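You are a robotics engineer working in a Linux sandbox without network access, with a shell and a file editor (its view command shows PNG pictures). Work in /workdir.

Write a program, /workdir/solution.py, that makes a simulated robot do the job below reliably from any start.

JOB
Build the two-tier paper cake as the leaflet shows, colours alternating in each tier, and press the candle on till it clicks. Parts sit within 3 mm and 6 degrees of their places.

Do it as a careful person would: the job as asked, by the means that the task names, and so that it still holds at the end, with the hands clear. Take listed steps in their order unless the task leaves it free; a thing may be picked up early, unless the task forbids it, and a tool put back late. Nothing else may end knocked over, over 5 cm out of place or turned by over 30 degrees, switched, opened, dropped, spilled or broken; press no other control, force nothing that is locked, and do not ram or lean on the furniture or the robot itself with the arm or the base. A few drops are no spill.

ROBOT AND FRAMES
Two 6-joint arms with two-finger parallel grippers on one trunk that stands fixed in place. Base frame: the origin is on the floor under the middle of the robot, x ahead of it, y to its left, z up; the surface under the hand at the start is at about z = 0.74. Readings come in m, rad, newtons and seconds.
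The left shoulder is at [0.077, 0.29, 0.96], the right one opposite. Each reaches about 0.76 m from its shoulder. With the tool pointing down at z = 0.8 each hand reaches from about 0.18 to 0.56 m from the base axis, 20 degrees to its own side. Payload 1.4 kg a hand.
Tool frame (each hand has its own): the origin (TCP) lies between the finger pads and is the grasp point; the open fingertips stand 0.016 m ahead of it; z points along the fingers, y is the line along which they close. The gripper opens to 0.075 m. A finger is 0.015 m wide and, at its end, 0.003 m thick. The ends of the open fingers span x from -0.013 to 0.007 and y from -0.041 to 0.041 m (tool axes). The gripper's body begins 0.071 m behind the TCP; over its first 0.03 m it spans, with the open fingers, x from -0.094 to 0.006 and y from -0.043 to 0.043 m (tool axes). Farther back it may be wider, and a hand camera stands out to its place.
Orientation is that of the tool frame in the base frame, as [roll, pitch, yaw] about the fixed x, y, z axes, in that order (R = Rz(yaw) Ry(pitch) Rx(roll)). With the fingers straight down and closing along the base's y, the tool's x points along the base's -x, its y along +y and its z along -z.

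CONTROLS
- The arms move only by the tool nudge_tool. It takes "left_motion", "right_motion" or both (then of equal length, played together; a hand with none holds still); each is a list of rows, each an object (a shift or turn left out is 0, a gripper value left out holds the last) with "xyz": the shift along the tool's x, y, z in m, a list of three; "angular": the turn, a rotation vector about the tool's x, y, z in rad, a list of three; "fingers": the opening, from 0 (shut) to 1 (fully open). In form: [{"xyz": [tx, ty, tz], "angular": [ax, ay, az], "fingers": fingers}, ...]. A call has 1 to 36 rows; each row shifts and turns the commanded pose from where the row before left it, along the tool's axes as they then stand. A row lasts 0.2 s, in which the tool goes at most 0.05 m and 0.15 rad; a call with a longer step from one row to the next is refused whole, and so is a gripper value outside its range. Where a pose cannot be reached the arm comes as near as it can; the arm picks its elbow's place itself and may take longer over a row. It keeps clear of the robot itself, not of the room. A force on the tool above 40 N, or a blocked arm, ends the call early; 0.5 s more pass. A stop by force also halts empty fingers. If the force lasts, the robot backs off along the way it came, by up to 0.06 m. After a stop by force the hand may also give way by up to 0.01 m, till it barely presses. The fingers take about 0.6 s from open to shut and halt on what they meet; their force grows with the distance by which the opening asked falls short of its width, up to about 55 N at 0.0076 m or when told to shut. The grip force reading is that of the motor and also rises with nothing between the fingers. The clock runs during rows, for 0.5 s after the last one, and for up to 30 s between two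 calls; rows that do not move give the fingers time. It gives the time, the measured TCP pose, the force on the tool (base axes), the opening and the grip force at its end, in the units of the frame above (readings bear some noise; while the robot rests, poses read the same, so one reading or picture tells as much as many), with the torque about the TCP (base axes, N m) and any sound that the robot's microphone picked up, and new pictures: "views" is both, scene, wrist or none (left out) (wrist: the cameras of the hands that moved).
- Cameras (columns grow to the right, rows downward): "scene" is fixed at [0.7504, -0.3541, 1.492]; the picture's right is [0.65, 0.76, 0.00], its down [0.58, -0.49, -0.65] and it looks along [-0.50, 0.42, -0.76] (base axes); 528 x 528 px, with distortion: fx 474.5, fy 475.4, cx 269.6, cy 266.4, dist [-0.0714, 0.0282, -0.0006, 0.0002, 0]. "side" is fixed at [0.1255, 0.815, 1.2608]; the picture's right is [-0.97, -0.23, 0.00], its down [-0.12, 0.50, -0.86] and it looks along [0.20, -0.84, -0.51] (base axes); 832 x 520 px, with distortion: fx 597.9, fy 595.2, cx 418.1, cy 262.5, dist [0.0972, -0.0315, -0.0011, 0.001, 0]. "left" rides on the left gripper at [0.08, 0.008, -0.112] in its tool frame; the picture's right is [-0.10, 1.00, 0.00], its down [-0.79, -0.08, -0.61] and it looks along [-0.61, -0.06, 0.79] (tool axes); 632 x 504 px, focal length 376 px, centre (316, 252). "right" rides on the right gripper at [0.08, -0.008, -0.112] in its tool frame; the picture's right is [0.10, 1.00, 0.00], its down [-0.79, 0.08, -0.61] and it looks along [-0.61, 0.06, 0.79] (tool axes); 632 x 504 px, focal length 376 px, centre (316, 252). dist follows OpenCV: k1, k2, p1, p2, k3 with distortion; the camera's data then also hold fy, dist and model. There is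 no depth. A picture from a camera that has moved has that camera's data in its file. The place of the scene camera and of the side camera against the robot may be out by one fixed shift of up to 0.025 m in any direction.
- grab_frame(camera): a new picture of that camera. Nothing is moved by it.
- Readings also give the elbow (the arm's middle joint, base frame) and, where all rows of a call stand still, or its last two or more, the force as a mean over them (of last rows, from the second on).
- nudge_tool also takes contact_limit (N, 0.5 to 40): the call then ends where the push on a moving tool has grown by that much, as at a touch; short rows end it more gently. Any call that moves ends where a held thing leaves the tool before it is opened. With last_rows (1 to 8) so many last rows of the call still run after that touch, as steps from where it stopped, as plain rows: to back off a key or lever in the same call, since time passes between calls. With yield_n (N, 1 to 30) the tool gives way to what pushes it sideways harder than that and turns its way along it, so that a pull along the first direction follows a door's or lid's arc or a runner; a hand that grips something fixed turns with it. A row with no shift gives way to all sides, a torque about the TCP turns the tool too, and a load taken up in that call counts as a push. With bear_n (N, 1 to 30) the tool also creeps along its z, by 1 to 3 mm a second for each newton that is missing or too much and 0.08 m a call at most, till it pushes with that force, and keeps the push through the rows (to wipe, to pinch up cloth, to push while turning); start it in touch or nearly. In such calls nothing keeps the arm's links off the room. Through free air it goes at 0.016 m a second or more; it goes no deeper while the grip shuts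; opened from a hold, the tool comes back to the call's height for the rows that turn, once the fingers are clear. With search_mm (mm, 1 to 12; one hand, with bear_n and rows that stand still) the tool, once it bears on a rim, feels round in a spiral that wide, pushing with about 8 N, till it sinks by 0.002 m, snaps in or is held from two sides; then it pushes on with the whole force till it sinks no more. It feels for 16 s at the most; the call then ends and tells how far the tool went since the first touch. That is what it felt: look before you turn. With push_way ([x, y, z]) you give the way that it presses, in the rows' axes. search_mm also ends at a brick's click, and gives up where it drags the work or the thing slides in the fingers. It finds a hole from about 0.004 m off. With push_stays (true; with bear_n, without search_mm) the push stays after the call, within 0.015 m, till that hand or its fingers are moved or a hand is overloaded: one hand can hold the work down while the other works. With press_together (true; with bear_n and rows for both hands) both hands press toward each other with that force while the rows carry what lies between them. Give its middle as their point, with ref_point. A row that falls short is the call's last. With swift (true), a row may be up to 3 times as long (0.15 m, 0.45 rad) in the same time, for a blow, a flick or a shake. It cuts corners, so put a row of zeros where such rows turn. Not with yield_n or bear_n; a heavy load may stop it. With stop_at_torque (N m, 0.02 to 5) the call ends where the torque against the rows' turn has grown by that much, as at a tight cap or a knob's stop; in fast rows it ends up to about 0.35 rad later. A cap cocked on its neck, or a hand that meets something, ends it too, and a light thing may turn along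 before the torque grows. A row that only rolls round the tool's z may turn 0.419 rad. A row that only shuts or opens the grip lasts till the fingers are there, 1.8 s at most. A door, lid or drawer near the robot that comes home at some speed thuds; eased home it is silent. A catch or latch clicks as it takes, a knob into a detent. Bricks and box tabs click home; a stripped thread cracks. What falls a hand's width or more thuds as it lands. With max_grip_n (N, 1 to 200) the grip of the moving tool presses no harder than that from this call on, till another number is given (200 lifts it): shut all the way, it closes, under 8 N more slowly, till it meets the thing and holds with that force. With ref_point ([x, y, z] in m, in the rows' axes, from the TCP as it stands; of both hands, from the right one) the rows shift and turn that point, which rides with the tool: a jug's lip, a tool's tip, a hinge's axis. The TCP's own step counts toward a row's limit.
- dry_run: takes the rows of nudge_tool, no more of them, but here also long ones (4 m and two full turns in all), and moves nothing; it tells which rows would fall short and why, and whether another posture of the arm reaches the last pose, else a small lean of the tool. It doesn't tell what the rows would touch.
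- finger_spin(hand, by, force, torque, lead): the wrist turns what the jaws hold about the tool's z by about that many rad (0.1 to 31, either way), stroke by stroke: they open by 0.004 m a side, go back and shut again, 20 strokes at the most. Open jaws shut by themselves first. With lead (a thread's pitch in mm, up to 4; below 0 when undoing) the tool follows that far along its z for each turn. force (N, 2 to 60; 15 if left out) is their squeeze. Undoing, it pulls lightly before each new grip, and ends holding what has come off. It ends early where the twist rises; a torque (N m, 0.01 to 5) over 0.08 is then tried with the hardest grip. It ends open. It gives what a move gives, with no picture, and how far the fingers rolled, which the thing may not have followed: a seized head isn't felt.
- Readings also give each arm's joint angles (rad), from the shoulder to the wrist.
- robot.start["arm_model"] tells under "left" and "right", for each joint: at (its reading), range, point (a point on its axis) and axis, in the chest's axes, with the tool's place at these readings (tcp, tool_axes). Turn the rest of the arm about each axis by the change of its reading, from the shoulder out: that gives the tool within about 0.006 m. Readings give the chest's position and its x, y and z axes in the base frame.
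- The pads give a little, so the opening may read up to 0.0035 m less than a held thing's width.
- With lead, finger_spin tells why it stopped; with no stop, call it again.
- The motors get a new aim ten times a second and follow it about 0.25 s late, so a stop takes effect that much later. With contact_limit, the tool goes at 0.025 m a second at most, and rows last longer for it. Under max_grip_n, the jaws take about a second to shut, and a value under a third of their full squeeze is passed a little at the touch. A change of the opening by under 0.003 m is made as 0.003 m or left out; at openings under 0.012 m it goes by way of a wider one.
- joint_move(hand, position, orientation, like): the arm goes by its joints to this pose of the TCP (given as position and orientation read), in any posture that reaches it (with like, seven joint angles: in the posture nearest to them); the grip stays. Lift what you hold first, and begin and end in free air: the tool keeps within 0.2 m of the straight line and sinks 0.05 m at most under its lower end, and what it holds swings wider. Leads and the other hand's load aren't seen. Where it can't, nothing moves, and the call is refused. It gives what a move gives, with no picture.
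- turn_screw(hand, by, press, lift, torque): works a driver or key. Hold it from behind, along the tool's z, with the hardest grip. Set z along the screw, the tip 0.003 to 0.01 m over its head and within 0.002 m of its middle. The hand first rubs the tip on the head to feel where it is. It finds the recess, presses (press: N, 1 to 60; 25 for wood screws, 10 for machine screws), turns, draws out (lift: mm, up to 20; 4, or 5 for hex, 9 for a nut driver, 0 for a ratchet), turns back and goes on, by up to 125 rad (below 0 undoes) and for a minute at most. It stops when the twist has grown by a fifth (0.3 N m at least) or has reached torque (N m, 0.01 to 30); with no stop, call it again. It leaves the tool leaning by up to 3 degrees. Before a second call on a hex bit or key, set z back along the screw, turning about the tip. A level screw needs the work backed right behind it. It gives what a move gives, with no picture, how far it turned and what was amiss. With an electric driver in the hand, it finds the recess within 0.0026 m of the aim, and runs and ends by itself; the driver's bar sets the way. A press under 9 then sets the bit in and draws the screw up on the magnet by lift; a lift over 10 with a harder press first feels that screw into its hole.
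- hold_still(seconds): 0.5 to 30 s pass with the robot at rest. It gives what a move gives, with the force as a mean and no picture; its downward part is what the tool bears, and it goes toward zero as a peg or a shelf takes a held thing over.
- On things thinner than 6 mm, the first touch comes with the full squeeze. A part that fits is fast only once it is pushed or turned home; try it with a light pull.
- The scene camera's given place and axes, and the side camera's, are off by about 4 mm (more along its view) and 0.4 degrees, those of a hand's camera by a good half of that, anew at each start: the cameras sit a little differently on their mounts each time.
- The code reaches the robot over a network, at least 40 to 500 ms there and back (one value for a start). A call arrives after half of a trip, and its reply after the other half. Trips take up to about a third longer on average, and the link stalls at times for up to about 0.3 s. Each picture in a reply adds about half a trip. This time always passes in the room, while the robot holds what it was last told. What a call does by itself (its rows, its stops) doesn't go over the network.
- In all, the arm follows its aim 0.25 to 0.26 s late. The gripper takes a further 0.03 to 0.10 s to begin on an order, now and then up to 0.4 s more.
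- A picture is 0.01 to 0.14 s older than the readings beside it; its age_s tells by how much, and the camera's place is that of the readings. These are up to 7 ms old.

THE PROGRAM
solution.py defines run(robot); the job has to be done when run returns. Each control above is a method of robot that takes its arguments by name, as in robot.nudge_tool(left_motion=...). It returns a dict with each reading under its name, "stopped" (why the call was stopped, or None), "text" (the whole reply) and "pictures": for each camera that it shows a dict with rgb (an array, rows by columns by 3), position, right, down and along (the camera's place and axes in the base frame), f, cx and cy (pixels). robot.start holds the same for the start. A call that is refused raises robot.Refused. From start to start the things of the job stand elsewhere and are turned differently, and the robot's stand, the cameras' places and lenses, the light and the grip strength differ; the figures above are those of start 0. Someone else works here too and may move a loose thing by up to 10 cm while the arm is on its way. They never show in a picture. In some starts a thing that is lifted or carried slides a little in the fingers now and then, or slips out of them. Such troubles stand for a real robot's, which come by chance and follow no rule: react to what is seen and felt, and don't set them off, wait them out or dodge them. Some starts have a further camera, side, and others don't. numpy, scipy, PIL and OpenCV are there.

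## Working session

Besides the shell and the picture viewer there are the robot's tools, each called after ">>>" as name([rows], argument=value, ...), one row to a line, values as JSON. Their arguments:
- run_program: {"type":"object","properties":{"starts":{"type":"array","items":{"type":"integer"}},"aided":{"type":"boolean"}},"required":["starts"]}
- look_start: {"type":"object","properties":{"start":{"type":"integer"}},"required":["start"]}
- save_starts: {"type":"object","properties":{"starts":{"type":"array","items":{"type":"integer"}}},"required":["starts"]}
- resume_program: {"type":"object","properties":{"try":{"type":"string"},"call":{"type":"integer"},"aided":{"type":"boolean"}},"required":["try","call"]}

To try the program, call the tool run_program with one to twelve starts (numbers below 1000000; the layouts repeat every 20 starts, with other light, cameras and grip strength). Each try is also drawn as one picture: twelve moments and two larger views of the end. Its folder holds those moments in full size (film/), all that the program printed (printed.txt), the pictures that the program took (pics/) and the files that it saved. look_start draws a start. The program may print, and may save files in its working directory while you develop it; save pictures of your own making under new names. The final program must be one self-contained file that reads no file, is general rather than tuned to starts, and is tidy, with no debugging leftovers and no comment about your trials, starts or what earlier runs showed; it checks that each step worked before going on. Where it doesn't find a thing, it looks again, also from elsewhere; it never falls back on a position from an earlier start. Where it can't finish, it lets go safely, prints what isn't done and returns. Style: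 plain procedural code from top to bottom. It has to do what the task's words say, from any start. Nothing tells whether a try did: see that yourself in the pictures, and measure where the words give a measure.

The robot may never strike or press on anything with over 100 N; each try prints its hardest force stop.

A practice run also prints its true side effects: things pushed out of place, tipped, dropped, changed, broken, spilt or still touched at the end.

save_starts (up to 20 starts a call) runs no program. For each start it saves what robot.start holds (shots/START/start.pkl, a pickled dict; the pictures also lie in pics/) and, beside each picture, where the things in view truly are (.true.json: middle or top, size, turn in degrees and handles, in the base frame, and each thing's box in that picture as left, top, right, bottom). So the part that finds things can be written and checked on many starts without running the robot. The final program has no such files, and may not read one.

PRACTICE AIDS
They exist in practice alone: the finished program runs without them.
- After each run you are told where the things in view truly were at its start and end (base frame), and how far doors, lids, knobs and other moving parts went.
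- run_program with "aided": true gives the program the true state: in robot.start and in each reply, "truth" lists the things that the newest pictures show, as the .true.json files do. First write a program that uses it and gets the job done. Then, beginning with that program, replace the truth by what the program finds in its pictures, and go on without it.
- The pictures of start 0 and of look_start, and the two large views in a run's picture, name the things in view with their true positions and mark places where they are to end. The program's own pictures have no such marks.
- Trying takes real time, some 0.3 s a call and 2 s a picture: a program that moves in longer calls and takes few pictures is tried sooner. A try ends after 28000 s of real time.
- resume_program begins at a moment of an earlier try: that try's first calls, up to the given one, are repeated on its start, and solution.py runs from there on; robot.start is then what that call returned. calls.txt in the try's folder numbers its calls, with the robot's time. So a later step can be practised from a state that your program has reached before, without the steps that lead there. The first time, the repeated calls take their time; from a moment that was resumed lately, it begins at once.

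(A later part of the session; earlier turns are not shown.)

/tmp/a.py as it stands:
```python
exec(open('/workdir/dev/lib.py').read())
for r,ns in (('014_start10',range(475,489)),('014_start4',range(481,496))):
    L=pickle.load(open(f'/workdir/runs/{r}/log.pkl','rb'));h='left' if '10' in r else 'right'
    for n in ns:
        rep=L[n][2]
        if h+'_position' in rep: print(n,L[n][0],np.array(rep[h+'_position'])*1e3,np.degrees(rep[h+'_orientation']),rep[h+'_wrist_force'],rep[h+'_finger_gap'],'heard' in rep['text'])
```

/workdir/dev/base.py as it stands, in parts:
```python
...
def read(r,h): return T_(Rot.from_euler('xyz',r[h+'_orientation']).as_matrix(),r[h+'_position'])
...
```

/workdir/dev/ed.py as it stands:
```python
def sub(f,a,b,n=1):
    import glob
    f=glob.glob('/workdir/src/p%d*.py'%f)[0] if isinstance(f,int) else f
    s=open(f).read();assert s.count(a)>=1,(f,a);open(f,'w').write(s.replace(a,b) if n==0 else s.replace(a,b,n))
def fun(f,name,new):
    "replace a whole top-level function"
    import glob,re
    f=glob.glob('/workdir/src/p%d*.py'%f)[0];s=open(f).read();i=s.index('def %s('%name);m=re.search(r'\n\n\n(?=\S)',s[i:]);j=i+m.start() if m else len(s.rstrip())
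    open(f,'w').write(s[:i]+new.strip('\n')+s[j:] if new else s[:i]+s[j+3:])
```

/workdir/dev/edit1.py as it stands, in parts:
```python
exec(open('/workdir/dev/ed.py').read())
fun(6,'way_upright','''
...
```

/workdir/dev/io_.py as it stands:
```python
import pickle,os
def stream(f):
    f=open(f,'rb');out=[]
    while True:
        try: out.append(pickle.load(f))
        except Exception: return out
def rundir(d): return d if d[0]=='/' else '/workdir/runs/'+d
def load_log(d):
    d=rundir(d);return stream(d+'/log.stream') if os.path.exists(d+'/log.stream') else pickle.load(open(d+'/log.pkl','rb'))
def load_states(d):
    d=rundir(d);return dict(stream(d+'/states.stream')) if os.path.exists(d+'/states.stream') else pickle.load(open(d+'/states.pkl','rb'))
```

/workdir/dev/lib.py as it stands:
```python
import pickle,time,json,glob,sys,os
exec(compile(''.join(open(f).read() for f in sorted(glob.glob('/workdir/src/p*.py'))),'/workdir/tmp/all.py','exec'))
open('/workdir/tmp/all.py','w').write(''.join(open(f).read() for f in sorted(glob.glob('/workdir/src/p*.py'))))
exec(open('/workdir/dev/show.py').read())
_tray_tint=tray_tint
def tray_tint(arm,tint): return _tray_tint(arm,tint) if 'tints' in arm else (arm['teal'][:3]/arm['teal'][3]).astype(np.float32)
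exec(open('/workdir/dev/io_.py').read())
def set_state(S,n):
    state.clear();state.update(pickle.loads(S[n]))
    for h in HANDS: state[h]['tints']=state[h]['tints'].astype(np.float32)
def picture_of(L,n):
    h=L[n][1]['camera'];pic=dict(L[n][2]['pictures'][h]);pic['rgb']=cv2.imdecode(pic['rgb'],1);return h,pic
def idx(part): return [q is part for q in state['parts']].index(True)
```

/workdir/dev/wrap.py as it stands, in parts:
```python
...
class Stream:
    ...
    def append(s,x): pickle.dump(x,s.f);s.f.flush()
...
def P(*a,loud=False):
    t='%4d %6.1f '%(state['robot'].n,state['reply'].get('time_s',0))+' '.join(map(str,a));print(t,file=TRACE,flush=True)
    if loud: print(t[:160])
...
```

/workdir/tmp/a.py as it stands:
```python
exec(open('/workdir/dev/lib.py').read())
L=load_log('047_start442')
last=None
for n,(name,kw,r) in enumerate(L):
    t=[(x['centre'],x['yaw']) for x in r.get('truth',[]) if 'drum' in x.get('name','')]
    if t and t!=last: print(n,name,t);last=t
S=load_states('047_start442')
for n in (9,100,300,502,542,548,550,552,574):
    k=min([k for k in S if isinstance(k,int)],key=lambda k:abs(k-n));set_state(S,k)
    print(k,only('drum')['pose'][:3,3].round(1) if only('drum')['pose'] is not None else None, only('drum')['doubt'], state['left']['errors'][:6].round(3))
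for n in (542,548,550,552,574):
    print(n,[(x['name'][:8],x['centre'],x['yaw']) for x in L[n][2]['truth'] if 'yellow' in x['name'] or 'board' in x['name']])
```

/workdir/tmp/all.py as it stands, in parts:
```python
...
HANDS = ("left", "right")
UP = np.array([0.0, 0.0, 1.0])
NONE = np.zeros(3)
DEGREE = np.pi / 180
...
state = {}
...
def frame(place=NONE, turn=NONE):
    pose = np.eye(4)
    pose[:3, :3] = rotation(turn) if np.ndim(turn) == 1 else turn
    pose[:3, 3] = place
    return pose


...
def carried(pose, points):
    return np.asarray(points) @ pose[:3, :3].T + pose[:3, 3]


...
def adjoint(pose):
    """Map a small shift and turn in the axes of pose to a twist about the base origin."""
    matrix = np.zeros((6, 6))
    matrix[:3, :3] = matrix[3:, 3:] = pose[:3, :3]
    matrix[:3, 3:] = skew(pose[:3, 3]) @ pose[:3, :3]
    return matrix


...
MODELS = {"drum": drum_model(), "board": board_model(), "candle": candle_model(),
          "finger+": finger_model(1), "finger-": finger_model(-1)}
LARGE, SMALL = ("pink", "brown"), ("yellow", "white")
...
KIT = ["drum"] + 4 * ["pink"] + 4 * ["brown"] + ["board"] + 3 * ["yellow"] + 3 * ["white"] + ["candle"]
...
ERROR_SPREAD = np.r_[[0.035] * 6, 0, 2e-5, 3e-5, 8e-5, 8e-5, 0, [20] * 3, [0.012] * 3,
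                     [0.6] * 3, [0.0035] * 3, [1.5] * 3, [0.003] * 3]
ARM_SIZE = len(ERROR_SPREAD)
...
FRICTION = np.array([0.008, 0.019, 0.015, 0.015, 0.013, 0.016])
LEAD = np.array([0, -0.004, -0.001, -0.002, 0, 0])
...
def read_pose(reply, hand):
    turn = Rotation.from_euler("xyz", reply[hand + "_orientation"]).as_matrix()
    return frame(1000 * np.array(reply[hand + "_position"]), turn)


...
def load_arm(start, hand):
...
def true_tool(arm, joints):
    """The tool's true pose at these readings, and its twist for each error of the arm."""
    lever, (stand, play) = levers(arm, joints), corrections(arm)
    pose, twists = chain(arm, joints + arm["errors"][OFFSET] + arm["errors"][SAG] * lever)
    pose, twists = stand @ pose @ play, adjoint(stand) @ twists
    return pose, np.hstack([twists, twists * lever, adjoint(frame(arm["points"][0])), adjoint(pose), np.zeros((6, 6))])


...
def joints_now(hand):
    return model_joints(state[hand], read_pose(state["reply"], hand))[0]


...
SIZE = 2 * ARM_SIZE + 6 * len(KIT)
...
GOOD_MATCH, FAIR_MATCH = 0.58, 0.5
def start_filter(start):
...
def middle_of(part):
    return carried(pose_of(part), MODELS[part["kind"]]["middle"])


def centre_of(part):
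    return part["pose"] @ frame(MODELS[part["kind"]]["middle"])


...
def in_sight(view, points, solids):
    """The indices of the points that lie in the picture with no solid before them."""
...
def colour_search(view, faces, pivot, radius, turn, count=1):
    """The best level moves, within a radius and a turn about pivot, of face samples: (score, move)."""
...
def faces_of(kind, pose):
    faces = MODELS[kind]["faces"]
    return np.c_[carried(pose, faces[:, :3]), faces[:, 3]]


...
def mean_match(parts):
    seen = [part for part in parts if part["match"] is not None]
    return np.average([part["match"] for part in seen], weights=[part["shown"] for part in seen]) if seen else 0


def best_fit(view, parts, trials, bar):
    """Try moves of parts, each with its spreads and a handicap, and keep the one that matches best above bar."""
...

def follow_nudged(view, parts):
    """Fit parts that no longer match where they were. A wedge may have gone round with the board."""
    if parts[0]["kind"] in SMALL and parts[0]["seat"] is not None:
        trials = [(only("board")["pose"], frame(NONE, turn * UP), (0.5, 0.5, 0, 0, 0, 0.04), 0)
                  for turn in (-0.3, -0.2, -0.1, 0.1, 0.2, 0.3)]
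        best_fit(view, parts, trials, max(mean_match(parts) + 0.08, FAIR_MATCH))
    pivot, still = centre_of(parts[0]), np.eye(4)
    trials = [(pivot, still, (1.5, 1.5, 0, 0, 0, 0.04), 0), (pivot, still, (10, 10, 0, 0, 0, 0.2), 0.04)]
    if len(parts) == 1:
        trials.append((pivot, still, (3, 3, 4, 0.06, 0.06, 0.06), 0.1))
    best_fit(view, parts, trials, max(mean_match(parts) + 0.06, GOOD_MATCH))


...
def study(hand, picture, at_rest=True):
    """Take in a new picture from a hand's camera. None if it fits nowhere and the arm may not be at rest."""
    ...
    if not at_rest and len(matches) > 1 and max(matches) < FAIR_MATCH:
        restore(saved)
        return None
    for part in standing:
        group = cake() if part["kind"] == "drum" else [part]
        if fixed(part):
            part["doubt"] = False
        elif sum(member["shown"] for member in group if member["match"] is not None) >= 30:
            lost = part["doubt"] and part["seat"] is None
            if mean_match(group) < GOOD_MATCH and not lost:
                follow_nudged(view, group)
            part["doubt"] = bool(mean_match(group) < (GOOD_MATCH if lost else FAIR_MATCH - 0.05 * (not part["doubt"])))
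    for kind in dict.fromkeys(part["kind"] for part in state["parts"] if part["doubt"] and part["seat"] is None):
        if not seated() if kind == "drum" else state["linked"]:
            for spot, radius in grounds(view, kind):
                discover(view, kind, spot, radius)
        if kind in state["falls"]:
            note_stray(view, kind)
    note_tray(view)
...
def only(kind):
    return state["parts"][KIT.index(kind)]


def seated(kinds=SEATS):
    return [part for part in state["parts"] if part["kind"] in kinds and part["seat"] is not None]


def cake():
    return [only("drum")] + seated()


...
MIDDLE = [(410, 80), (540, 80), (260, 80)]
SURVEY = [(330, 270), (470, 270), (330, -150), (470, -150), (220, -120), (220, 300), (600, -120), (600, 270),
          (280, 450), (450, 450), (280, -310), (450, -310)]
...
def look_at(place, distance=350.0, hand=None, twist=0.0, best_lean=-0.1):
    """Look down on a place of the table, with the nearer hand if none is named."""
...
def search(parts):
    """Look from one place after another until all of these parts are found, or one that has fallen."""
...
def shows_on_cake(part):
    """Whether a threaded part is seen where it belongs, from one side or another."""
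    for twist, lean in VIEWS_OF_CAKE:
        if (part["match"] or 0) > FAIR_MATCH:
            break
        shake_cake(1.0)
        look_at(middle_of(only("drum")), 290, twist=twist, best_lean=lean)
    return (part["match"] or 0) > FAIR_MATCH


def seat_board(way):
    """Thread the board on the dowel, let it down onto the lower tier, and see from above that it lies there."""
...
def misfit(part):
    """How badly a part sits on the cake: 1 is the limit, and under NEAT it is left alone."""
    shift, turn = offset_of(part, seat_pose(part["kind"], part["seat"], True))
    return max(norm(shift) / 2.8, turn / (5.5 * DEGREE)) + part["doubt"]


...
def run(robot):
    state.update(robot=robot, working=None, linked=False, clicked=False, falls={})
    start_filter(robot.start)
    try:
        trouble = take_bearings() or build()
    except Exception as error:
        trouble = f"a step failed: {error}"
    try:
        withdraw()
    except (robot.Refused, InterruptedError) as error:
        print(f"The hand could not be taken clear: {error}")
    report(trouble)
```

```bash
cd /workdir && cat src/p3*.py; sed -n '/^def look(/,/^def obstacles/p' src/p5*.py; grep -n '"faces"' src/p2*.py
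```

```text
# ---------------------------------------------------------------- arms

# The errors of an arm, as the filter holds them.
OFFSET, SAG, STAND, PLAY, MOUNT = slice(0, 6), slice(6, 12), slice(12, 18), slice(18, 24), slice(24, 30)
ERROR_SPREAD = np.r_[[0.035] * 6, 0, 2e-5, 3e-5, 8e-5, 8e-5, 0, [20] * 3, [0.012] * 3,
                     [0.6] * 3, [0.0035] * 3, [1.5] * 3, [0.003] * 3]
ARM_SIZE = len(ERROR_SPREAD)
JOINTS = [0, 1, 3, 4, 5, 6]
LEAST_BEND, LEAST_ELBOW = 0.25, 0.56
# A joint starts to turn when its aim is FRICTION away from the middle of its dead band, which lies at LEAD.
FRICTION = np.array([0.008, 0.019, 0.015, 0.015, 0.013, 0.016])
LEAD = np.array([0, -0.004, -0.001, -0.002, 0, 0])
STIFFNESS = 1000 * np.array([72, 72, 72, 24, 10, 10])


def read_pose(reply, hand):
    turn = Rotation.from_euler("xyz", reply[hand + "_orientation"]).as_matrix()
    return frame(1000 * np.array(reply[hand + "_position"]), turn)


def camera_pose(picture):
    axes = np.transpose([picture["right"], picture["down"], picture["along"]])
    return frame(1000 * np.array(picture["position"]), Rotation.from_matrix(axes).as_matrix())


def load_arm(start, hand):
    model, chest = start["arm_model"][hand], np.array(start["chest position"])
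    axes = np.array(model["axis"])[JOINTS]
    axes /= norm(axes, axis=1)[:, None]
    points = 1000 * (np.array(model["point"])[JOINTS] + chest)
    tool = Rotation.from_matrix(np.transpose(model["tool_axes"])).as_matrix()
    first = HANDS.index(hand) * ARM_SIZE
    return {"at": np.array(model["at"])[JOINTS], "range": np.array(model["range"])[JOINTS],
            "axes": axes, "points": points, "tool": frame(1000 * (model["tcp"] + chest), tool),
            "wrist": points[5] + axes[5] * (axes[5] @ (points[4] - points[5])),
            "mount": inv(read_pose(start, hand)) @ camera_pose(start["pictures"][hand]),
            "errors": np.zeros(ARM_SIZE), "columns": slice(first, first + ARM_SIZE),
            "command": read_pose(start, hand), "lead": LEAD.copy(), "friction": FRICTION.copy(),
            "tints": np.zeros((0, 3), np.float32)}


def chain(arm, joints):
    """The tool's pose by the arm model, and the twist of each joint."""
    pose, twists = np.eye(4), np.zeros((6, 6))
    for i, (axis, point) in enumerate(zip(arm["axes"], arm["points"])):
        twists[3:, i] = pose[:3, :3] @ axis
        twists[:3, i] = skew(carried(pose, point)) @ twists[3:, i]
        turn = rotation(axis * (joints[i] - arm["at"][i]))
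        pose = pose @ frame(point - turn @ point, turn)
    return pose @ arm["tool"], twists


def model_joints(arm, tool, bend=0.02):
    """Invert chain. A pose beyond reach is drawn in till the elbow has this bend; also give by how much."""
    (swing, pitch, _, _, yaw, roll), points = arm["axes"], arm["points"]
    motion = tool @ inv(arm["tool"])
    wrist = carried(motion, arm["wrist"]) - points[0]
    base = angle_about(swing, arm["wrist"] - points[0], wrist)
    back = rotation(-base * swing)
    turn = back @ motion[:3, :3]
    total = angle_about(pitch, skew(pitch) @ roll, skew(pitch) @ turn @ roll)
    turn = rotation(-total * pitch) @ turn
    fifth = angle_about(yaw, roll, turn @ roll)
    sixth = angle_about(roll, yaw, rotation(-fifth * yaw) @ turn @ yaw)
    upper, fore = points[2] - points[1], points[3] - points[2]
    span = points[0] + back @ wrist + rotation(total * pitch) @ (points[3] - arm["wrist"]) - points[1]
    squares, doubled = upper @ upper + fore @ fore, 2 * norm(upper) * norm(fore)
    room = np.sqrt(max(squares + doubled * np.cos(bend) - span[2] ** 2, 1.0))
    short = max(norm(span[:2]) - room, 0.0)
    span[:2] *= 1 - short / norm(span[:2])
    elbow = np.arccos(np.clip((span @ span - squares) / doubled, -1, 1)) - angle_about(pitch, upper, fore)
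    shoulder = angle_about(pitch, upper + rotation(elbow * pitch) @ fore, span)
    joints = arm["at"] + (base, shoulder, elbow, total - shoulder - elbow, fifth, sixth)
    return wrapped(joints), short


def levers(arm, joints):
    """How fast each joint lifts the gripper's weight."""
    pose, twists = chain(arm, joints)
    return twists[2] - skew(carried(pose, (-40, 0, -100)))[2] @ twists[3:]


def friction_at(arm, joints):
    """The shoulder's friction grows with its load."""
    return arm["friction"] * (1, 0.37 + abs(levers(arm, joints)[1]) / 475, 1, 1, 1, 1)


def corrections(arm):
    errors, shoulder = arm["errors"], frame(arm["points"][0])
    return shoulder @ frame(*errors[STAND].reshape(2, 3)) @ inv(shoulder), frame(*errors[PLAY].reshape(2, 3))


def true_tool(arm, joints):
    """The tool's true pose at these readings, and its twist for each error of the arm."""
    lever, (stand, play) = levers(arm, joints), corrections(arm)
    pose, twists = chain(arm, joints + arm["errors"][OFFSET] + arm["errors"][SAG] * lever)
    pose, twists = stand @ pose @ play, adjoint(stand) @ twists
    return pose, np.hstack([twists, twists * lever, adjoint(frame(arm["points"][0])), adjoint(pose), np.zeros((6, 6))])


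def joints_for(arm, tool):
    """Invert true_tool; also give how far the pose lies beyond reach."""
    stand, play = corrections(arm)
    joints, short = model_joints(arm, inv(stand) @ tool @ inv(play), LEAST_BEND)
    joints = joints - arm["errors"][OFFSET]
    return joints - arm["errors"][SAG] * levers(arm, joints), short


def joint_room(arm, joints):
    return min((joints - arm["range"][:, 0]).min(), (arm["range"][:, 1] - joints).min())


def joints_now(hand):
    return model_joints(state[hand], read_pose(state["reply"], hand))[0]


def tool_now(hand):
    return true_tool(state[hand], joints_now(hand))[0]


def gap_now(hand):
    return 1000 * state["reply"][hand + "_finger_gap"]


def look(hand):
    """Take in a picture. If nothing in it is in its place, first let the arm come to rest."""
    robot = state["robot"]
    view = study(hand, robot.grab_frame(camera=hand)["pictures"][hand], False)
    if view is None:
        state["reply"] = robot.hold_still(seconds=1.5)
        view = study(hand, robot.grab_frame(camera=hand)["pictures"][hand])
    return view


def look_holding(hand):
    follow_held(look(hand), held_by(hand))


def set_fingers(hand, gap, **options):
    return drive(hand, 6 * [model_joints(state[hand], state[hand]["command"])[0]], gap, **options)


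def held_by(hand):
    return next((part for part in state["parts"] if part["hand"] == hand), None)


def obstacles(hand, skip=None):
89:    return {"edges": np.array(edges), "faces": np.array(faces), "skin": np.array(skin), "round": False,
108:    return {"edges": np.array(edges), "faces": np.array(faces), "skin": np.array(faces[:20]), "round": True,
135:    return {"edges": np.array(edges), "faces": np.array(faces), "skin": np.array(patch([7.4], 25, 8, "wax")),
```

```bash
cd /workdir && cat src/p2*.py | head -190
```

```text
# ---------------------------------------------------------------- models of the parts

# log(R/G), log(B/G) and log(G) against the tray's teal, then the spread of each
COLOURS = {
    "any": (0.00, 0.00, 0.00, 9.0, 9.0, 9.0),
    "paint": (0.00, 0.00, 0.00, 9.0, 9.0, 9.0),
    "teal": (0.00, 0.00, -0.10, 0.06, 0.06, 0.6),
    "gold": (0.45, -0.77, -0.35, 0.10, 0.14, 0.8),
    "paper": (0.23, -0.05, 0.05, 0.09, 0.11, 0.6),
    "tube": (0.23, -0.08, -0.30, 0.10, 0.14, 0.7),
    "wood": (0.40, -0.35, -0.40, 0.13, 0.18, 0.8),
    "blue": (-0.25, 0.37, -0.65, 0.16, 0.11, 0.8),
    "wax": (-0.03, 0.22, -0.45, 0.22, 0.13, 0.8),
    "flame": (0.70, -1.10, -0.45, 0.14, 0.30, 0.8),
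    "finger": (0.22, -0.05, -1.60, 0.16, 0.16, 0.6),
    "pink": (0.61, 0.13, -0.25, 0.12, 0.07, 0.7),
    "pink rose": (1.30, 0.28, -1.60, 0.30, 0.16, 0.8),
    "brown": (0.55, -0.20, -0.95, 0.09, 0.08, 0.6),
    "brown rose": (0.30, -0.18, -0.40, 0.10, 0.09, 0.7),
    "yellow": (0.37, -0.90, -0.05, 0.08, 0.16, 0.65),
    "yellow rose": (0.85, -0.69, -0.90, 0.18, 0.20, 0.7),
    "white": (0.24, -0.03, 0.05, 0.07, 0.06, 0.6),
    "white rose": (0.76, 0.20, -0.90, 0.18, 0.10, 0.7),
}
COLOUR_TABLE = np.array(list(COLOURS.values()), np.float32)
COLOUR = {name: index for index, name in enumerate(COLOURS)}


def line(a, b, count, inward, facing, colour):
    """Outline samples: point, tangent, way into the coloured face, face normal, colour."""
    a, b = np.array(a, float), np.array(b, float)
    return [np.r_[a + (i + 0.5) / count * (b - a), (b - a) / norm(b - a), inward, facing, COLOUR[colour]]
            for i in range(count)]


def spokes(count, half=np.pi):
    angles = ((np.arange(count) + 0.5) / count * 2 - 1) * half
    return np.c_[np.cos(angles), np.sin(angles), np.zeros(count)]


def circle(radius, z, count, inward, facing, colour, x=0.0, half=np.pi):
    """As line; inward is (radial, upward) and facing is radial."""
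    return [np.r_[radius * out + (x, 0, z), skew(UP) @ out, inward[0] * out + inward[1] * UP,
                  facing * out, COLOUR[colour]] for out in spokes(count, half)]


def patch(radii, z, count, colour, x=0.0, half=np.pi, sign=1):
    """Samples of a level face: point and colour; a negative colour must be absent there."""
    return [np.r_[radius * out + (x, 0, z), sign * COLOUR[colour]]
            for radius in radii for out in spokes(count, half)]


def prism(corners, low, high):
    """A convex solid as planes: outward normal and offset."""
    corners = np.array(corners, float)[:, :2]
    sides = np.roll(corners, -1, 0) - corners
    normals = np.c_[sides[:, 1], -sides[:, 0]] / norm(sides, axis=1)[:, None]
    walls = np.c_[normals, np.zeros(len(corners)), (normals * corners).sum(1)]
    return np.vstack([walls, (0, 0, 1, high), (0, 0, -1, -low)])


def cylinder(radius, low, high, x=0.0, count=12):
    return prism(radius * spokes(count) + (x, 0, 0), low, high)


def wedge_model(colour, tip, corner, radius, height, rose_x):
    rose, rose_top = colour + " rose", height + 13.7
    bend = ((radius - corner[0]) ** 2 + corner[1] ** 2) / (2 * (radius - corner[0]))
    half, count = np.arcsin(corner[1] / bend), round(radius / 4.3)
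    edges = circle(bend, height, count, (-1, 0), 0, colour, radius - bend, half)
    edges += line((tip[0], -tip[1], height), (*tip, height), 3, (1, 0, 0), NONE, colour)
    edges += circle(9.3, height, 16, (0, 1), 1, rose, rose_x)
    edges += [np.r_[edge[:2], 0, edge[3:9], -UP, COLOUR["any"]] for edge in edges[:count]]
    faces = patch([3], rose_top, 4, rose, rose_x) + patch([6.5], rose_top, 8, rose, rose_x)
    faces += patch([radius + 5], height, 5, colour, half=0.35, sign=-1)
    for side in (-1, 1):
        a, b = np.array([tip[0], side * tip[1], 0]), np.array([corner[0], side * corner[1], 0])
        out = side * skew(UP) @ (b - a) / norm(b - a)
        top = height * UP
        edges += line(a + top, b + top, count, -out, NONE, colour) + line(a, b, count, UP, out, "any")
        for foot in (a, b):
            edges += line(foot, foot + top, 6, (0.6 * radius, 0, 0) - foot, NONE, "any")
        for share in np.linspace(0.1, 0.92, 8):
            point = a + share * (b - a) + top
            faces += [np.r_[point - 3.5 * out, COLOUR[colour]], np.r_[point + 4 * out, -COLOUR[colour]]]
    skin = sum((patch([radius], z, 5, colour, half=0.3) for z in (4, height - 2)), [])
    skin += sum((patch([0.45 * radius, 0.9 * radius], z, 3, colour, half=0.35) for z in (0, height)), [])
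    corners = np.vstack([(*tip, 0), (tip[0], -tip[1], 0), bend * spokes(5, half * 1.25) + (radius - bend, 0, 0)])
    return {"edges": np.array(edges), "faces": np.array(faces), "skin": np.array(skin), "round": False,
            "posts": [(rose_x, 9.3, height + 2, rose_top - 2, 3, rose)],
            "solids": [prism(corners, 0, height), cylinder(9, height, rose_top, rose_x)],
            "bulk": np.array([(rose_x, 9, rose_top), (0.67 * radius, 1.15 * corner[1], height - 4),
                              (0.33 * radius, 18, height - 4)]),
            "middle": np.array([(tip[0] + radius) / 2, 0, height / 2]), "size": radius * 0.53,
            "grip": np.array([rose_x, 0, height + 2.5]), "width": 18.0, "height": height,
            "aside": radius / (4 if colour in ("brown", "white") else 8), "rise": 60.0}


def plate_model(radius, floor, rim, hub, hub_top):
    inner, outer, rim_top = rim
    count = round(radius * 1.25)
    edges = circle(radius, 0, count, (0, 1), 1, "any")
    edges += circle(outer, rim_top, count, (-1, 0), 0, "paper") + circle(inner, rim_top, count, (1, 0), 0, "paper")
    edges += circle(inner, floor, count, (-1, 0), -1, "gold")
    edges += circle(hub, hub_top, 20, (-1, 0), 0, "paper") + circle(hub, floor, 20, (1, 0), 1, "gold")
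    faces = patch([inner * 0.6, inner - 7], floor, 20, "gold") + patch([hub - 3.5], hub_top, 6, "paper")
    faces += patch([radius + 8], 0, 20, "gold", sign=-1)
    return {"edges": np.array(edges), "faces": np.array(faces), "skin": np.array(faces[:20]), "round": True,
            "posts": [(0, hub, floor, hub_top, 10, "tube")],
            "solids": [cylinder(hub, floor, hub_top), cylinder(radius - 0.5, 0, floor - 0.5, count=24)],
            "bulk": np.array([(0, radius, rim_top), (0, hub, hub_top)]),
            "middle": np.array([0, 0, floor]), "size": radius, "floor": floor, "rim": rim_top, "hub": hub_top}


def drum_model():
    model = plate_model(96.6, 12.1, (86.7, 90.4, 18.9), 12.5, 52.3)
    model["posts"] += [(0, 4, 52.3, 103, 12, "wood"), (0, 4, 104, 113, 6, "wood")]
    model["solids"].append(cylinder(4, 52.3, 118))
    return {**model, "bulk": np.vstack([model["bulk"], (0, 4, 118)])}


def board_model():
    model = plate_model(56.2, 3.0, (52.4, 55.8, 8.9), 10.55, 50.6)
    model["edges"] = np.vstack([model["edges"], circle(4.4, 50.6, 12, (1, 0), 0, "paper")])
    return {**model, "grip": np.array([0, 0, 32.0]), "width": 21.1, "aside": 0.0, "rise": 78.0, "hover": 14.0,
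            "stub": 8.0}


def candle_model():
    edges = circle(11, 0, 20, (0, 1), 1, "any") + circle(11, 3.85, 20, (-1, 0), -1, "gold")
    edges += circle(7.4, 3.85, 16, (0, 1), 1, "blue") + circle(7.4, 45.1, 16, (-1, 0), 0, "blue")
    edges += circle(7.5, 15, 14, (0, -1), 1, "blue") + circle(7.5, 37.5, 14, (0, 1), 1, "blue")
    faces = sum((patch([4], z, 4, "wax") for z in (10, 18, 26, 34)), []) + patch([4], 41, 6, "blue")
    faces += patch([1], 58, 3, "flame") + patch([14], 4, 8, "blue", sign=-1)
    return {"edges": np.array(edges), "faces": np.array(faces), "skin": np.array(patch([7.4], 25, 8, "wax")),
            "round": True, "posts": [(0, 7.4, 3.85, 45.1, 16, "wax"), (0, 4.1, 53, 58, 3, "flame")],
            "solids": [cylinder(7.4, 3.85, 45.1), cylinder(4, 45.1, 67), cylinder(11, 0, 3.85)],
            "bulk": np.array([(0, 11, 67)]),
            "middle": np.array([0, 0, 25.0]), "size": 14.0, "grip": np.array([0, 0, 7.0]), "width": 14.8,
            "aside": 0.0, "rise": 42.0, "hover": 28.0}


def finger_model(side):
    inward = np.array([0, -side, 0])
    edges = line((6.8, side * 2.7, 15.8), (6.8, side * 7.5, -11.2), 12, inward, NONE, "finger")
    edges += line((6.8, side * 7.5, -11.2), (6.8, side * 19, -38.7), 11, inward, NONE, "finger")
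    edges += line((6.8, 0, 15.8), (6.8, side * 2.7, 15.8), 2, -UP, NONE, "finger")
    edges += line((6.8, 0, 15.8), (-5.8, 0, 15.8), 5, -inward, NONE, "finger")
    edges += line((-5.8, 0, 15.8), (-40.1, side * 1.5, -24.2), 16, -inward, NONE, "finger")
    return {"edges": np.array(edges), "posts": [], "middle": NONE}


def gripper_solids(gap):
    """The fingers and the body of the gripper, in the tool frame."""
    solids = [np.array([(1, 0, 0, 7), (-1, 0, 0, 94), (0, 1, 0, 48), (0, -1, 0, 48), (0, 0, 1, -58), (0, 0, -1, 200)])]
    for side in (-1, 1):
        for thick, slope, low, high in ((5.6, 0.18, -11.5, 16), (2.8, 0.42, -60, -11.5)):
            planes = np.array([(1, 0, 0, 7), (-1, 0, 0.95, 22), (0, 0, 1, high), (0, 0, -1, -low),
                               (0, -side, 0, -gap / 2), (0, side, slope, gap / 2 + thick)])
            solids.append(planes / norm(planes[:, :3], axis=1)[:, None])
    return solids


def gripper_points(gap):
    """Points all over the fingers, the gripper's body, the camera and the wrist, in the tool frame."""
    points = [(x, y, z) for x in np.linspace(-94, 7, 11) for y in np.linspace(-48, 48, 11) for z in (-71, -105)]
    points += [(x, y, z) for x in np.linspace(15, 110, 10) for y in np.linspace(-32, 32, 7)
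               for z in (-112 + 0.7 * max(min(x, 95) - 70, 0), -135)]
    points += [(x, y, z) for x in (-80, -44, -8) for y in (-36, 0, 36) for z in (-135, -170, -200)]
    for z in np.linspace(16, -68, 11):
        thick = max(5.6 - 0.18 * z, 2.8 - 0.42 * z)
        points += [(x, side * (gap / 2 + y), z) for x in np.linspace(0.95 * z - 22, 7, int(3 + (16 - z) / 9))
                   for y in (0, thick / 2, thick) for side in (-1, 1)]
    return np.array(points)


MODELS = {"drum": drum_model(), "board": board_model(), "candle": candle_model(),
          "finger+": finger_model(1), "finger-": finger_model(-1)}
LARGE, SMALL = ("pink", "brown"), ("yellow", "white")
MODELS.update({name: wedge_model(name, (12.2, 5.07), (78.55, 32.59), 85, 39.7, 68.9) for name in LARGE})
MODELS.update({name: wedge_model(name, (11.6, 6.06), (45.27, 25.47), 52, 31.7, 36.3) for name in SMALL})
KIT = ["drum"] + 4 * ["pink"] + 4 * ["brown"] + ["board"] + 3 * ["yellow"] + 3 * ["white"] + ["candle"]
```

```bash
cd /workdir && for d in runs/04[2-7]*; do awk -v d=$d '/SEATED/{s=1} s&&/ look (left|right) 0:[0-9.]*\?/{c++; if(c<3) o=o" "$1":"$5} END{if(c) print d,c,o}' $d/trace.txt; done; cat dev/ed.py; cat dev/mk.sh; grep -n "start_filter\|link_arms" dev/*.py | cut -c1-120
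```

```text
runs/042_start365 2  451:0:0.33? 453:0:0.31?
runs/043_start347 2  707:0:0.34? 714:0:0.37?
runs/043_start356 2  678:0:0.44? 687:0:0.44?
runs/044_start355 3  592:0:0.45? 594:0:0.49?
runs/044_start357 1  770:0:0.43?
runs/046_start392 2  657:0:0.40? 663:0:0.48?
runs/046_start407 1  716:0:0.33?
runs/047_start442 97  362:0:0.05? 367:0:0.79?
def sub(f,a,b,n=1):
    import glob
    f=glob.glob('/workdir/src/p%d*.py'%f)[0] if isinstance(f,int) else f
    s=open(f).read();assert s.count(a)>=1,(f,a);open(f,'w').write(s.replace(a,b) if n==0 else s.replace(a,b,n))
def fun(f,name,new):
    "replace a whole top-level function"
    import glob,re
    f=glob.glob('/workdir/src/p%d*.py'%f)[0];s=open(f).read();i=s.index('def %s('%name);m=re.search(r'\n\n\n(?=\S)',s[i:]);j=i+m.start() if m else len(s.rstrip())
    open(f,'w').write(s[:i]+new.strip('\n')+s[j:] if new else s[:i]+s[j+3:])
#!/bin/bash
# mk.sh [extra file]: development build of solution.py
cd /workdir; cat src/p*.py $1 dev/wrap.py > solution.py; python3 -m py_compile solution.py
dev/replay.py:5:    L=pickle.load(open(f'/workdir/runs/{r}/log.pkl','rb'));S=pickle.load(open(f'/workdir/runs/{r}/states
dev/t_fr.py:4:    L=pickle.load(open(d+'/log.pkl','rb'));state.clear();start_filter(L[0][2]);C={};D={h:[] for h in HANDS
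dev/t_k.py:3:    L=pickle.load(open(f'/workdir/runs/{r}/log.pkl','rb'));state.clear();start_filter(L[0][2]);C={};D={h:[]
dev/t_log.py:3:start_filter(L[0][1]);B=truth_start(s);prof=[];V=[]
dev/t_match.py:8:    L=pickle.load(open(f'/workdir/runs/{run_}/log.pkl','rb'));start_filter(L[0][1])
dev/t_plan.py:5:    d=pickle.load(open(f'/workdir/shots/{s}/start.pkl','rb'));start_filter(d);B=truth_start(s);t=time.ti
dev/t_start.py:3:    d=pickle.load(open(f'/workdir/shots/{s}/start.pkl','rb'));start_filter(d);ims=[];t=time.time()
dev/x1.py:2:    state['robot']=robot;start_filter(robot.start)
dev/x4.py:5:    start_filter(robot.start)
dev/x4.py:12:    link_arms(); search(state["parts"])
dev/x5.py:5:    start_filter(robot.start)
dev/x5.py:12:    link_arms(); search(state["parts"])
dev/x6.py:4:    link_arms();search(state["parts"])
```

```bash
cd /workdir && g(){ awk -v a=$2 -v b=$3 '$1>=a&&$1<=b' runs/$1/trace.txt | grep -vE "glide|settle" | cut -c1-190; echo; }; g 042_start365 446 462; g 043_start347 703 720; g 044_start355 588 600; g 046_start407 712 724; g 043_start356 674 692
```

```text
 446  994.8 travel left [385. -73. 845.] [-0.3  0.3  2.1 -0.  -0.  -0.1] q [0.75 0.96 0.94 1.27 1.55 1.83]
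 447  994.8 look left 0:0.55 4:0.72 7:0.53 8:0.60 9:0.79 12:0.70 14:0.75 
 449  998.5 look left 0:0.37 7:0.43 9:0.81 14:0.68 
 451 1001.8 look left 0:0.33? 7:0.42 14:0.67 
 453 1005.8 look left 0:0.31? 7:0.45 held [18.6 31.5 50.6] [  90.3 -155.7   -0.1]
 454 1009.2 PICK True gap 19.0 6.6
 455 1016.3 travel left [426. 158. 912.] [ 0.8  0.2 -0.2  0.5  0.   0.4] q [0.28 0.66 1.23 1.3  1.57 0.97]
 456 1016.3 look left 0:0.55 1:0.82 3:0.69 5:0.65 6:0.68 8:0.59 9:0.76 10:0.66 11:0.79 12:0.70 15:0.83 16:0.73 held [18.5 31.5 50.9] [-90.3 155.7   0.2]
 458 1019.7 look left 0:0.58 1:0.78 3:0.70 5:0.67 6:0.70 8:0.66 9:0.78 10:0.68 11:0.75 12:0.69 15:0.81 16:0.73 held [15.8 32.9 51.7] [-96.8 151.8   0.2]
 461 1026.1 look left 0:0.68 1:0.75 3:0.65 5:0.57 6:0.72 8:0.66 9:0.77 10:0.59 11:0.61 12:0.67 15:0.81 16:0.76 held [15.8 32.9 51.7] [-96.8 151.8   0.2]

 703 1412.0 look left 0:0.49 4:0.62 8:0.67 9:0.42 16:0.73 
 705 1414.6 look left 4:0.75 8:0.62 16:0.76 
 707 1418.2 look left 0:0.34? 4:0.66 16:0.60 
 714 1428.3 look left 0:0.37? 4:0.55 held [ 8.1 -0.1 23.4] [ -20.  -152.6    4.1]
 715 1430.7 PICK True gap 14.3 12.1
 717 1439.7 travel left [436. 100. 915.] [-1.2 -0.4 -2.7 -0.1  0.3 -0.2] q [ 0.47  0.38  1.66  0.66  1.51 -0.04]
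 718 1439.7 look left 4:0.73 5:0.72 7:0.68 9:0.75 10:0.80 11:0.69 12:0.80 13:0.61 14:0.77 15:0.79 held [ 8.4 -0.1 23.3] [ -20.  -152.5    4.1]
 720 1442.7 look left 2:0.85 4:0.84 5:0.74 7:0.69 9:0.78 10:0.79 11:0.71 12:0.76 13:0.62 14:0.73 15:0.81 held [ 8.4 -0.1 23.3] [ -20.  -152.5    4.1]

 589 1216.7 travel right [ 447. -296.  846.] [ 1.2 -0.9 -0.4 -0.3 -0.1 -0.2] q [-0.08  0.59  1.6   1.07  1.13 -1.83]
 590 1216.7 look right 0:0.51 5:0.62 11:0.70 14:0.78 15:0.79 16:0.74 
 592 1219.8 look right 0:0.45? 11:0.65 14:0.78 15:0.80 16:0.74 
 594 1222.2 look right 0:0.49? 11:0.62 14:0.77 15:0.79 16:0.75 
 596 1225.4 look right 0:0.49? 15:0.80 16:0.74 held [19.4 36.4 48.1] [ 113.2 -112.4  -26. ]
 597 1227.9 PICK True gap 18.6 12.4
 599 1238.0 travel right [485.  18. 912.] [-0.8 -0.8 -3.  -0.1  0.3  0.3] q [0.68 0.89 0.83 1.04 1.83 0.67]
 600 1238.0 look right 2:0.74 3:0.67 5:0.55 6:0.71 9:0.74 10:0.78 12:0.74 16:0.74 held [19.1 36.1 48.6] [ 113.9 -111.8  -26.7]

 716 1690.1 look left 0:0.33? 2:0.52 held [ 6.8  0.  23.8] [ -20.2 -152.9    4.7]
 717 1693.4 PICK True gap 14.3 14.1
 719 1703.1 travel left [436.  99. 915.] [ 0.  -0.6  1.1  0.1 -0.2  0. ] q [ 0.47  0.38  1.66  0.67  1.52 -0.02]
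 720 1703.1 look left 2:0.78 6:0.66 7:0.75 9:0.73 10:0.66 11:0.79 12:0.80 13:0.74 14:0.70 15:0.78 held [ 7.1  0.  23.8] [ -20.1 -152.7    4.6]
 722 1707.0 look left 2:0.82 6:0.68 7:0.66 9:0.78 10:0.64 11:0.81 12:0.77 13:0.68 14:0.67 15:0.80 held [ 8.1  0.  25.1] [ -19.7 -153.1    4.5]
 724 1710.8 look left 1:0.85 2:0.84 6:0.71 7:0.69 9:0.77 10:0.67 11:0.77 12:0.72 13:0.70 14:0.58 15:0.79 held [ 8.1  0.  25.1] [ -19.7 -153.1    4.5]

 674 1308.0 look left 0:0.57 3:0.69 5:0.70 7:0.65 16:0.48 
 676 1310.4 look left 0:0.52 3:0.69 5:0.72 7:0.75 16:0.66 
 678 1314.0 look left 0:0.44? 16:0.67 
 687 1327.2 look left 0:0.44? held [-1.8  0.1 25.7] [170.8  45.7  13.2]
 688 1329.5 PICK True gap 14.3 12.1
 689 1337.4 travel left [392. 135. 916.] [-0.5 -0.3 -0.5  0.1 -0.1  0.2] q [ 0.63  0.48  1.53  1.22  1.68 -1.45]
 690 1337.4 look left 1:0.79 2:0.85 3:0.60 4:0.75 6:0.69 7:0.51 8:0.75 9:0.75 10:0.82 11:0.76 12:0.77 13:0.67 14:0.78 15:0.85 held [-1.9  0.1 25.5] [170.8  45.7  13.3]
 692 1340.6 look left 1:0.76 2:0.85 3:0.68 4:0.76 6:0.73 7:0.54 8:0.81 9:0.75 10:0.80 11:0.73 12:0.74 13:0.63 14:0.80 held [-1.9  0.1 25.5] [170.8  45.7  13.3]
```

```bash
cd /workdir && cat > tmp/e1.py <<'E'
exec(open('/workdir/dev/ed.py').read())
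fun(4,'start_filter','''
def clear_filter():
    """Begin with nothing seen: no part is known, and each hand lies within about 10 mm of where it is read."""
    state.update(spread=np.zeros((SIZE, SIZE)), parts=[], tray=np.zeros((0, 2), np.float32))
    for hand in HANDS:
        arm = state[hand]
        arm.update(errors=np.zeros(ARM_SIZE), last_look=joints_now(hand))
        pose, twists = true_tool(arm, arm["last_look"])
        rows = (inv(adjoint(pose)) @ twists)[:3]
        state["spread"][arm["columns"], arm["columns"]] = np.linalg.solve(
            np.eye(ARM_SIZE) + np.diag(ERROR_SPREAD ** 2) @ rows.T @ rows / 10 ** 2, np.diag(ERROR_SPREAD ** 2))
    for index, kind in enumerate(KIT):
        first = 2 * ARM_SIZE + 6 * index
        state["parts"].append({"kind": kind, "pose": None, "hand": None, "doubt": True, "fell": False, "match": None,
                               "shown": 0, "seat": None, "fixes": 0, "failed": [],
                               "columns": slice(first, first + 6)})
''')
sub(3,'''            "errors": np.zeros(ARM_SIZE), "columns": slice(first, first + ARM_SIZE),
            "command": read_pose(start, hand), "lead": LEAD.copy(), "friction": FRICTION.copy(),
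            "tints": np.zeros((0, 3), np.float32)}''','''            "columns": slice(first, first + ARM_SIZE), "command": read_pose(start, hand),
            "lead": LEAD.copy(), "friction": FRICTION.copy(), "tints": np.zeros((0, 3), np.float32)}''')
sub(7,'''    state.update(robot=robot, working=None, linked=False, clicked=False, falls={})
    start_filter(robot.start)
''','''    state.update(robot=robot, reply=robot.start, working=None, linked=False, clicked=False, falls={})
    state.update({hand: load_arm(robot.start, hand) for hand in HANDS})
    clear_filter()
''')
fun(7,'link_arms','''
def sight_drum(hand, count):
    """Look with a hand until it has seen the drum from so many sides. False if it doesn't find it."""
    drum = only("drum")
    for place, twist in zip(MIDDLE + SURVEY, 8 * [0.4, -0.4]):
        look_at(place if drum["doubt"] else middle_of(drum), 330, hand, twist)
        count -= (drum["match"] or 0) > GOOD_MATCH
        if not count:
            return True
    return False


def link_arms():
    """Show the drum to both hands: it has no look-alike, so it ties their views together.

    The first hand then looks again. If the drum has been moved in between, the tie is false and is made anew.
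    """
    for _ in range(4):
        if not (sight_drum("right", 2) and sight_drum("left", 2)):
            return False
        before = middle_of(only("drum"))
        if sight_drum("right", 1) and norm(middle_of(only("drum")) - before) < 5:
            state["linked"] = True
            return True
        clear_filter()
    return False
''')
fun(4,'follow_nudged','''
def moves_of_cake(view):
    """Where the colours of a well seen cake show it, if it has been shifted as a whole."""
    faces = np.vstack([faces_of(part["kind"], part["pose"]) for part in cake()])
    faces = faces[in_sight(view, faces[:, :3], view["near"] + view["far"])]
    moves = colour_search(view, faces, middle_of(only("drum")), 110, 0.4, 2) if len(faces) > 40 else []
    return [move for score, move in moves if score > 0.3]


def follow_nudged(view, parts):
    """Fit parts that no longer match where they were. A wedge may have gone round with the board."""
    if parts[0]["kind"] in SMALL and parts[0]["seat"] is not None:
        trials = [(only("board")["pose"], frame(NONE, turn * UP), (0.5, 0.5, 0, 0, 0, 0.04), 0)
                  for turn in (-0.3, -0.2, -0.1, 0.1, 0.2, 0.3)]
        best_fit(view, parts, trials, max(mean_match(parts) + 0.08, FAIR_MATCH))
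    pivot, still = centre_of(parts[0]), np.eye(4)
    trials = [(pivot, still, (1.5, 1.5, 0, 0, 0, 0.04), 0), (pivot, still, (10, 10, 0, 0, 0, 0.2), 0.04)]
    if len(parts) == 1:
        trials.append((pivot, still, (3, 3, 4, 0.06, 0.06, 0.06), 0.1))
    else:
        trials += [(pivot, inv(pivot) @ move @ pivot, (3, 3, 0, 0, 0, 0.06), 0.06) for move in moves_of_cake(view)]
    best_fit(view, parts, trials, max(mean_match(parts) + 0.06, GOOD_MATCH))
''')
sub(4,'''            lost = part["doubt"] and part["seat"] is None
            if mean_match(group) < GOOD_MATCH and not lost:
''','''            lost = only("drum")["doubt"] if part["seat"] is not None else part["doubt"] and len(group) == 1
            if mean_match(group) < GOOD_MATCH and not lost:
''')
sub(7,'''        look_at(middle_of(only("drum")), 290, twist=twist, best_lean=lean)
        worst = max(seated(tier), key=misfit)
        if misfit(worst) < limit:
''','''        look_at(middle_of(only("drum")), 290, twist=twist, best_lean=lean)
        search([only("drum")])
        worst = max(seated(tier), key=misfit)
        if misfit(worst) < limit or only("drum")["doubt"]:
''')
E
python3 tmp/e1.py && cat > dev/t_cake.py <<'E'
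exec(open('/workdir/dev/lib.py').read())
# t_cake.py run... : displace the cake in the filter and see whether study finds it again
import copy
rng=np.random.default_rng(0)
for r in sys.argv[1:]:
    L=load_log(r);S=load_states(r);T=open('/workdir/runs/%s/trace.txt'%r).read().split('\n')
    ns=[]
    for i,l in enumerate(T):
        if 'INSPECT' in l:
            ns+=[int(x.split()[0]) for x in T[i:i+8] if ' look ' in x][:1]
    k=[int(l.split()[0]) for l in T if ' look ' in l and ' 0:' in l and 'held' not in l];ns+=k[20:70:12]
    out=[]
    for n in ns:
        for _ in range(3):
            set_state(S,n)
            if not seated(): break
            h,pic=picture_of(L,n);study(h,pic);good=[p['pose'].copy() for p in cake()]
            set_state(S,n);a=rng.uniform(0,6.3);d=rng.uniform(25,100);t=rng.uniform(-.3,.3)*rng.integers(2)
            pv=frame(middle_of(only('drum')));M=frame(d*np.array([np.cos(a),np.sin(a),0]))@pv@frame(NONE,t*UP)@inv(pv)
            for p in cake(): p['pose']=M@p['pose']
            t0=time.time();study(h,pic);e=max(norm(middle_of(p)-carried(g,MODELS[p['kind']]['middle'])) for p,g in zip(cake(),good))
            out.append('%d/%d:%.0f,%.0f>%.1f%s'%(n,len(seated()),d,t/DEGREE,e,'?'*only('drum')['doubt']))
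    print(r,*out,'t %.1f'%(time.time()-t0))
E
OMP_NUM_THREADS=1 python3 dev/t_cake.py 047_start420 047_start433 047_start439
```

```text
047_start420 189/4:45,-0>0.1 189/4:93,0>0.1 189/4:66,0>0.1 342/8:89,-16>0.3 342/8:38,0>0.4 342/8:57,-16>0.2 482/12:75,0>0.2 482/12:100,17>0.3 482/12:74,6>0.2 609/15:79,0>1.0 609/15:61,0>0.9 609/15:68,-6>1.0 646/16:50,-0>0.5 646/16:72,-14>0.6 646/16:84,-9>0.6 134/2:50,-12>50.2 134/2:85,-9>92.5? 134/2:40,-0>39.9? 297/7:47,6>52.0 297/7:52,-0>52.4? 297/7:95,-0>94.5 506/12:57,4>0.5 506/12:96,-1>0.5 506/12:65,10>0.4 t 0.6
047_start433 215/4:80,7>0.2 215/4:80,15>0.1 215/4:26,0>0.1 326/8:36,16>0.4 326/8:87,-0>0.4 326/8:94,-0>0.4 481/12:58,15>0.3 481/12:71,-0>0.2 481/12:26,0>2.3 626/15:30,12>1.0 626/15:51,-2>0.8 626/15:44,-9>0.9 640/15:42,-13>0.4 640/15:67,0>0.4 640/15:47,-0>0.4 677/16:97,-4>1.2 677/16:70,12>1.2 677/16:93,-0>1.3 156/3:56,0>56.2? 156/3:31,0>30.9? 156/3:78,15>78.8? 326/8:29,-0>0.7 326/8:62,16>0.4 326/8:45,12>0.5 596/14:63,-5>68.0? 596/14:39,13>49.6? 596/14:75,16>88.3? t 0.6
047_start439 187/4:90,-9>0.2 187/4:75,7>0.3 187/4:93,0>0.1 335/8:40,1>0.3 335/8:99,2>0.3 335/8:83,16>0.3 509/12:39,6>0.8 509/12:68,4>0.8 509/12:62,8>0.7 633/15:54,-15>0.2 633/15:55,13>1.6 633/15:93,9>0.4 681/16:31,-15>0.6 681/16:73,-0>0.6 681/16:49,0>0.6 191/4:63,0>0.2 191/4:40,0>0.2 191/4:99,-0>0.2 299/7:61,11>70.0 299/7:74,14>86.1 299/7:54,-0>53.6 548/13:84,-0>83.5? 548/13:32,0>31.5? 548/13:85,-6>89.8? t 0.5
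```

```bash
cd /workdir && sed -e "s/'?'\*only('drum')\['doubt'\]))/'?'*only('drum')['doubt']+(' [%s] shown %d'%(matches(),sum(p['shown'] for p in cake())) if e>5 and not only('drum')['doubt'] else '')))/" -e "s/print(r,\*out,/print(r,*[o for o in out if '[' in o],len(out),sep='\\\\n');print(/" dev/t_cake.py > tmp/a.py && OMP_NUM_THREADS=1 python3 tmp/a.py 047_start420 047_start433 047_start439 | cut -c1-220
```

```text
047_start420
134/2:50,-12>50.2 [0:0.09 4:0.78 6:0.84 7:0.66] shown 17
297/7:47,6>52.0 [7:0.68] shown 0
297/7:95,-0>94.5 [7:0.68] shown 0
24
t 0.7
047_start433
27
t 0.6
047_start439
299/7:61,11>70.0 [6:0.70] shown 0
299/7:74,14>86.1 [6:0.70] shown 0
299/7:54,-0>53.6 [6:0.70] shown 4
24
t 0.5
```

```bash
cd /workdir && cat >> dev/wrap.py <<'E'
_sight_drum=sight_drum
def sight_drum(hand,count):
    b=None if only('drum')['pose'] is None else middle_of(only('drum'));r=_sight_drum(hand,count);P('SIGHT',hand,count,r,None if b is None or not r else round(norm(middle_of(only('drum'))-b),1));return r
E
du -sh runs/047_start420/* | sort -h | tail -5; rm -rf runs/0[0-3]*/pics runs/04[0-6]*/pics; df -h /workdir | tail -1; bash dev/mk.sh; cat src/p*.py | awk 'length>120'; rm -rf tmp/src_v13; cp -r src tmp/src_v13
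```

```text
1.2M	runs/047_start420/film.png
2.5M	runs/047_start420/film
76M	runs/047_start420/pics
78M	runs/047_start420/log.stream
163M	runs/047_start420/states.stream
/dev/vda        252G   52G   30G  64% /
```

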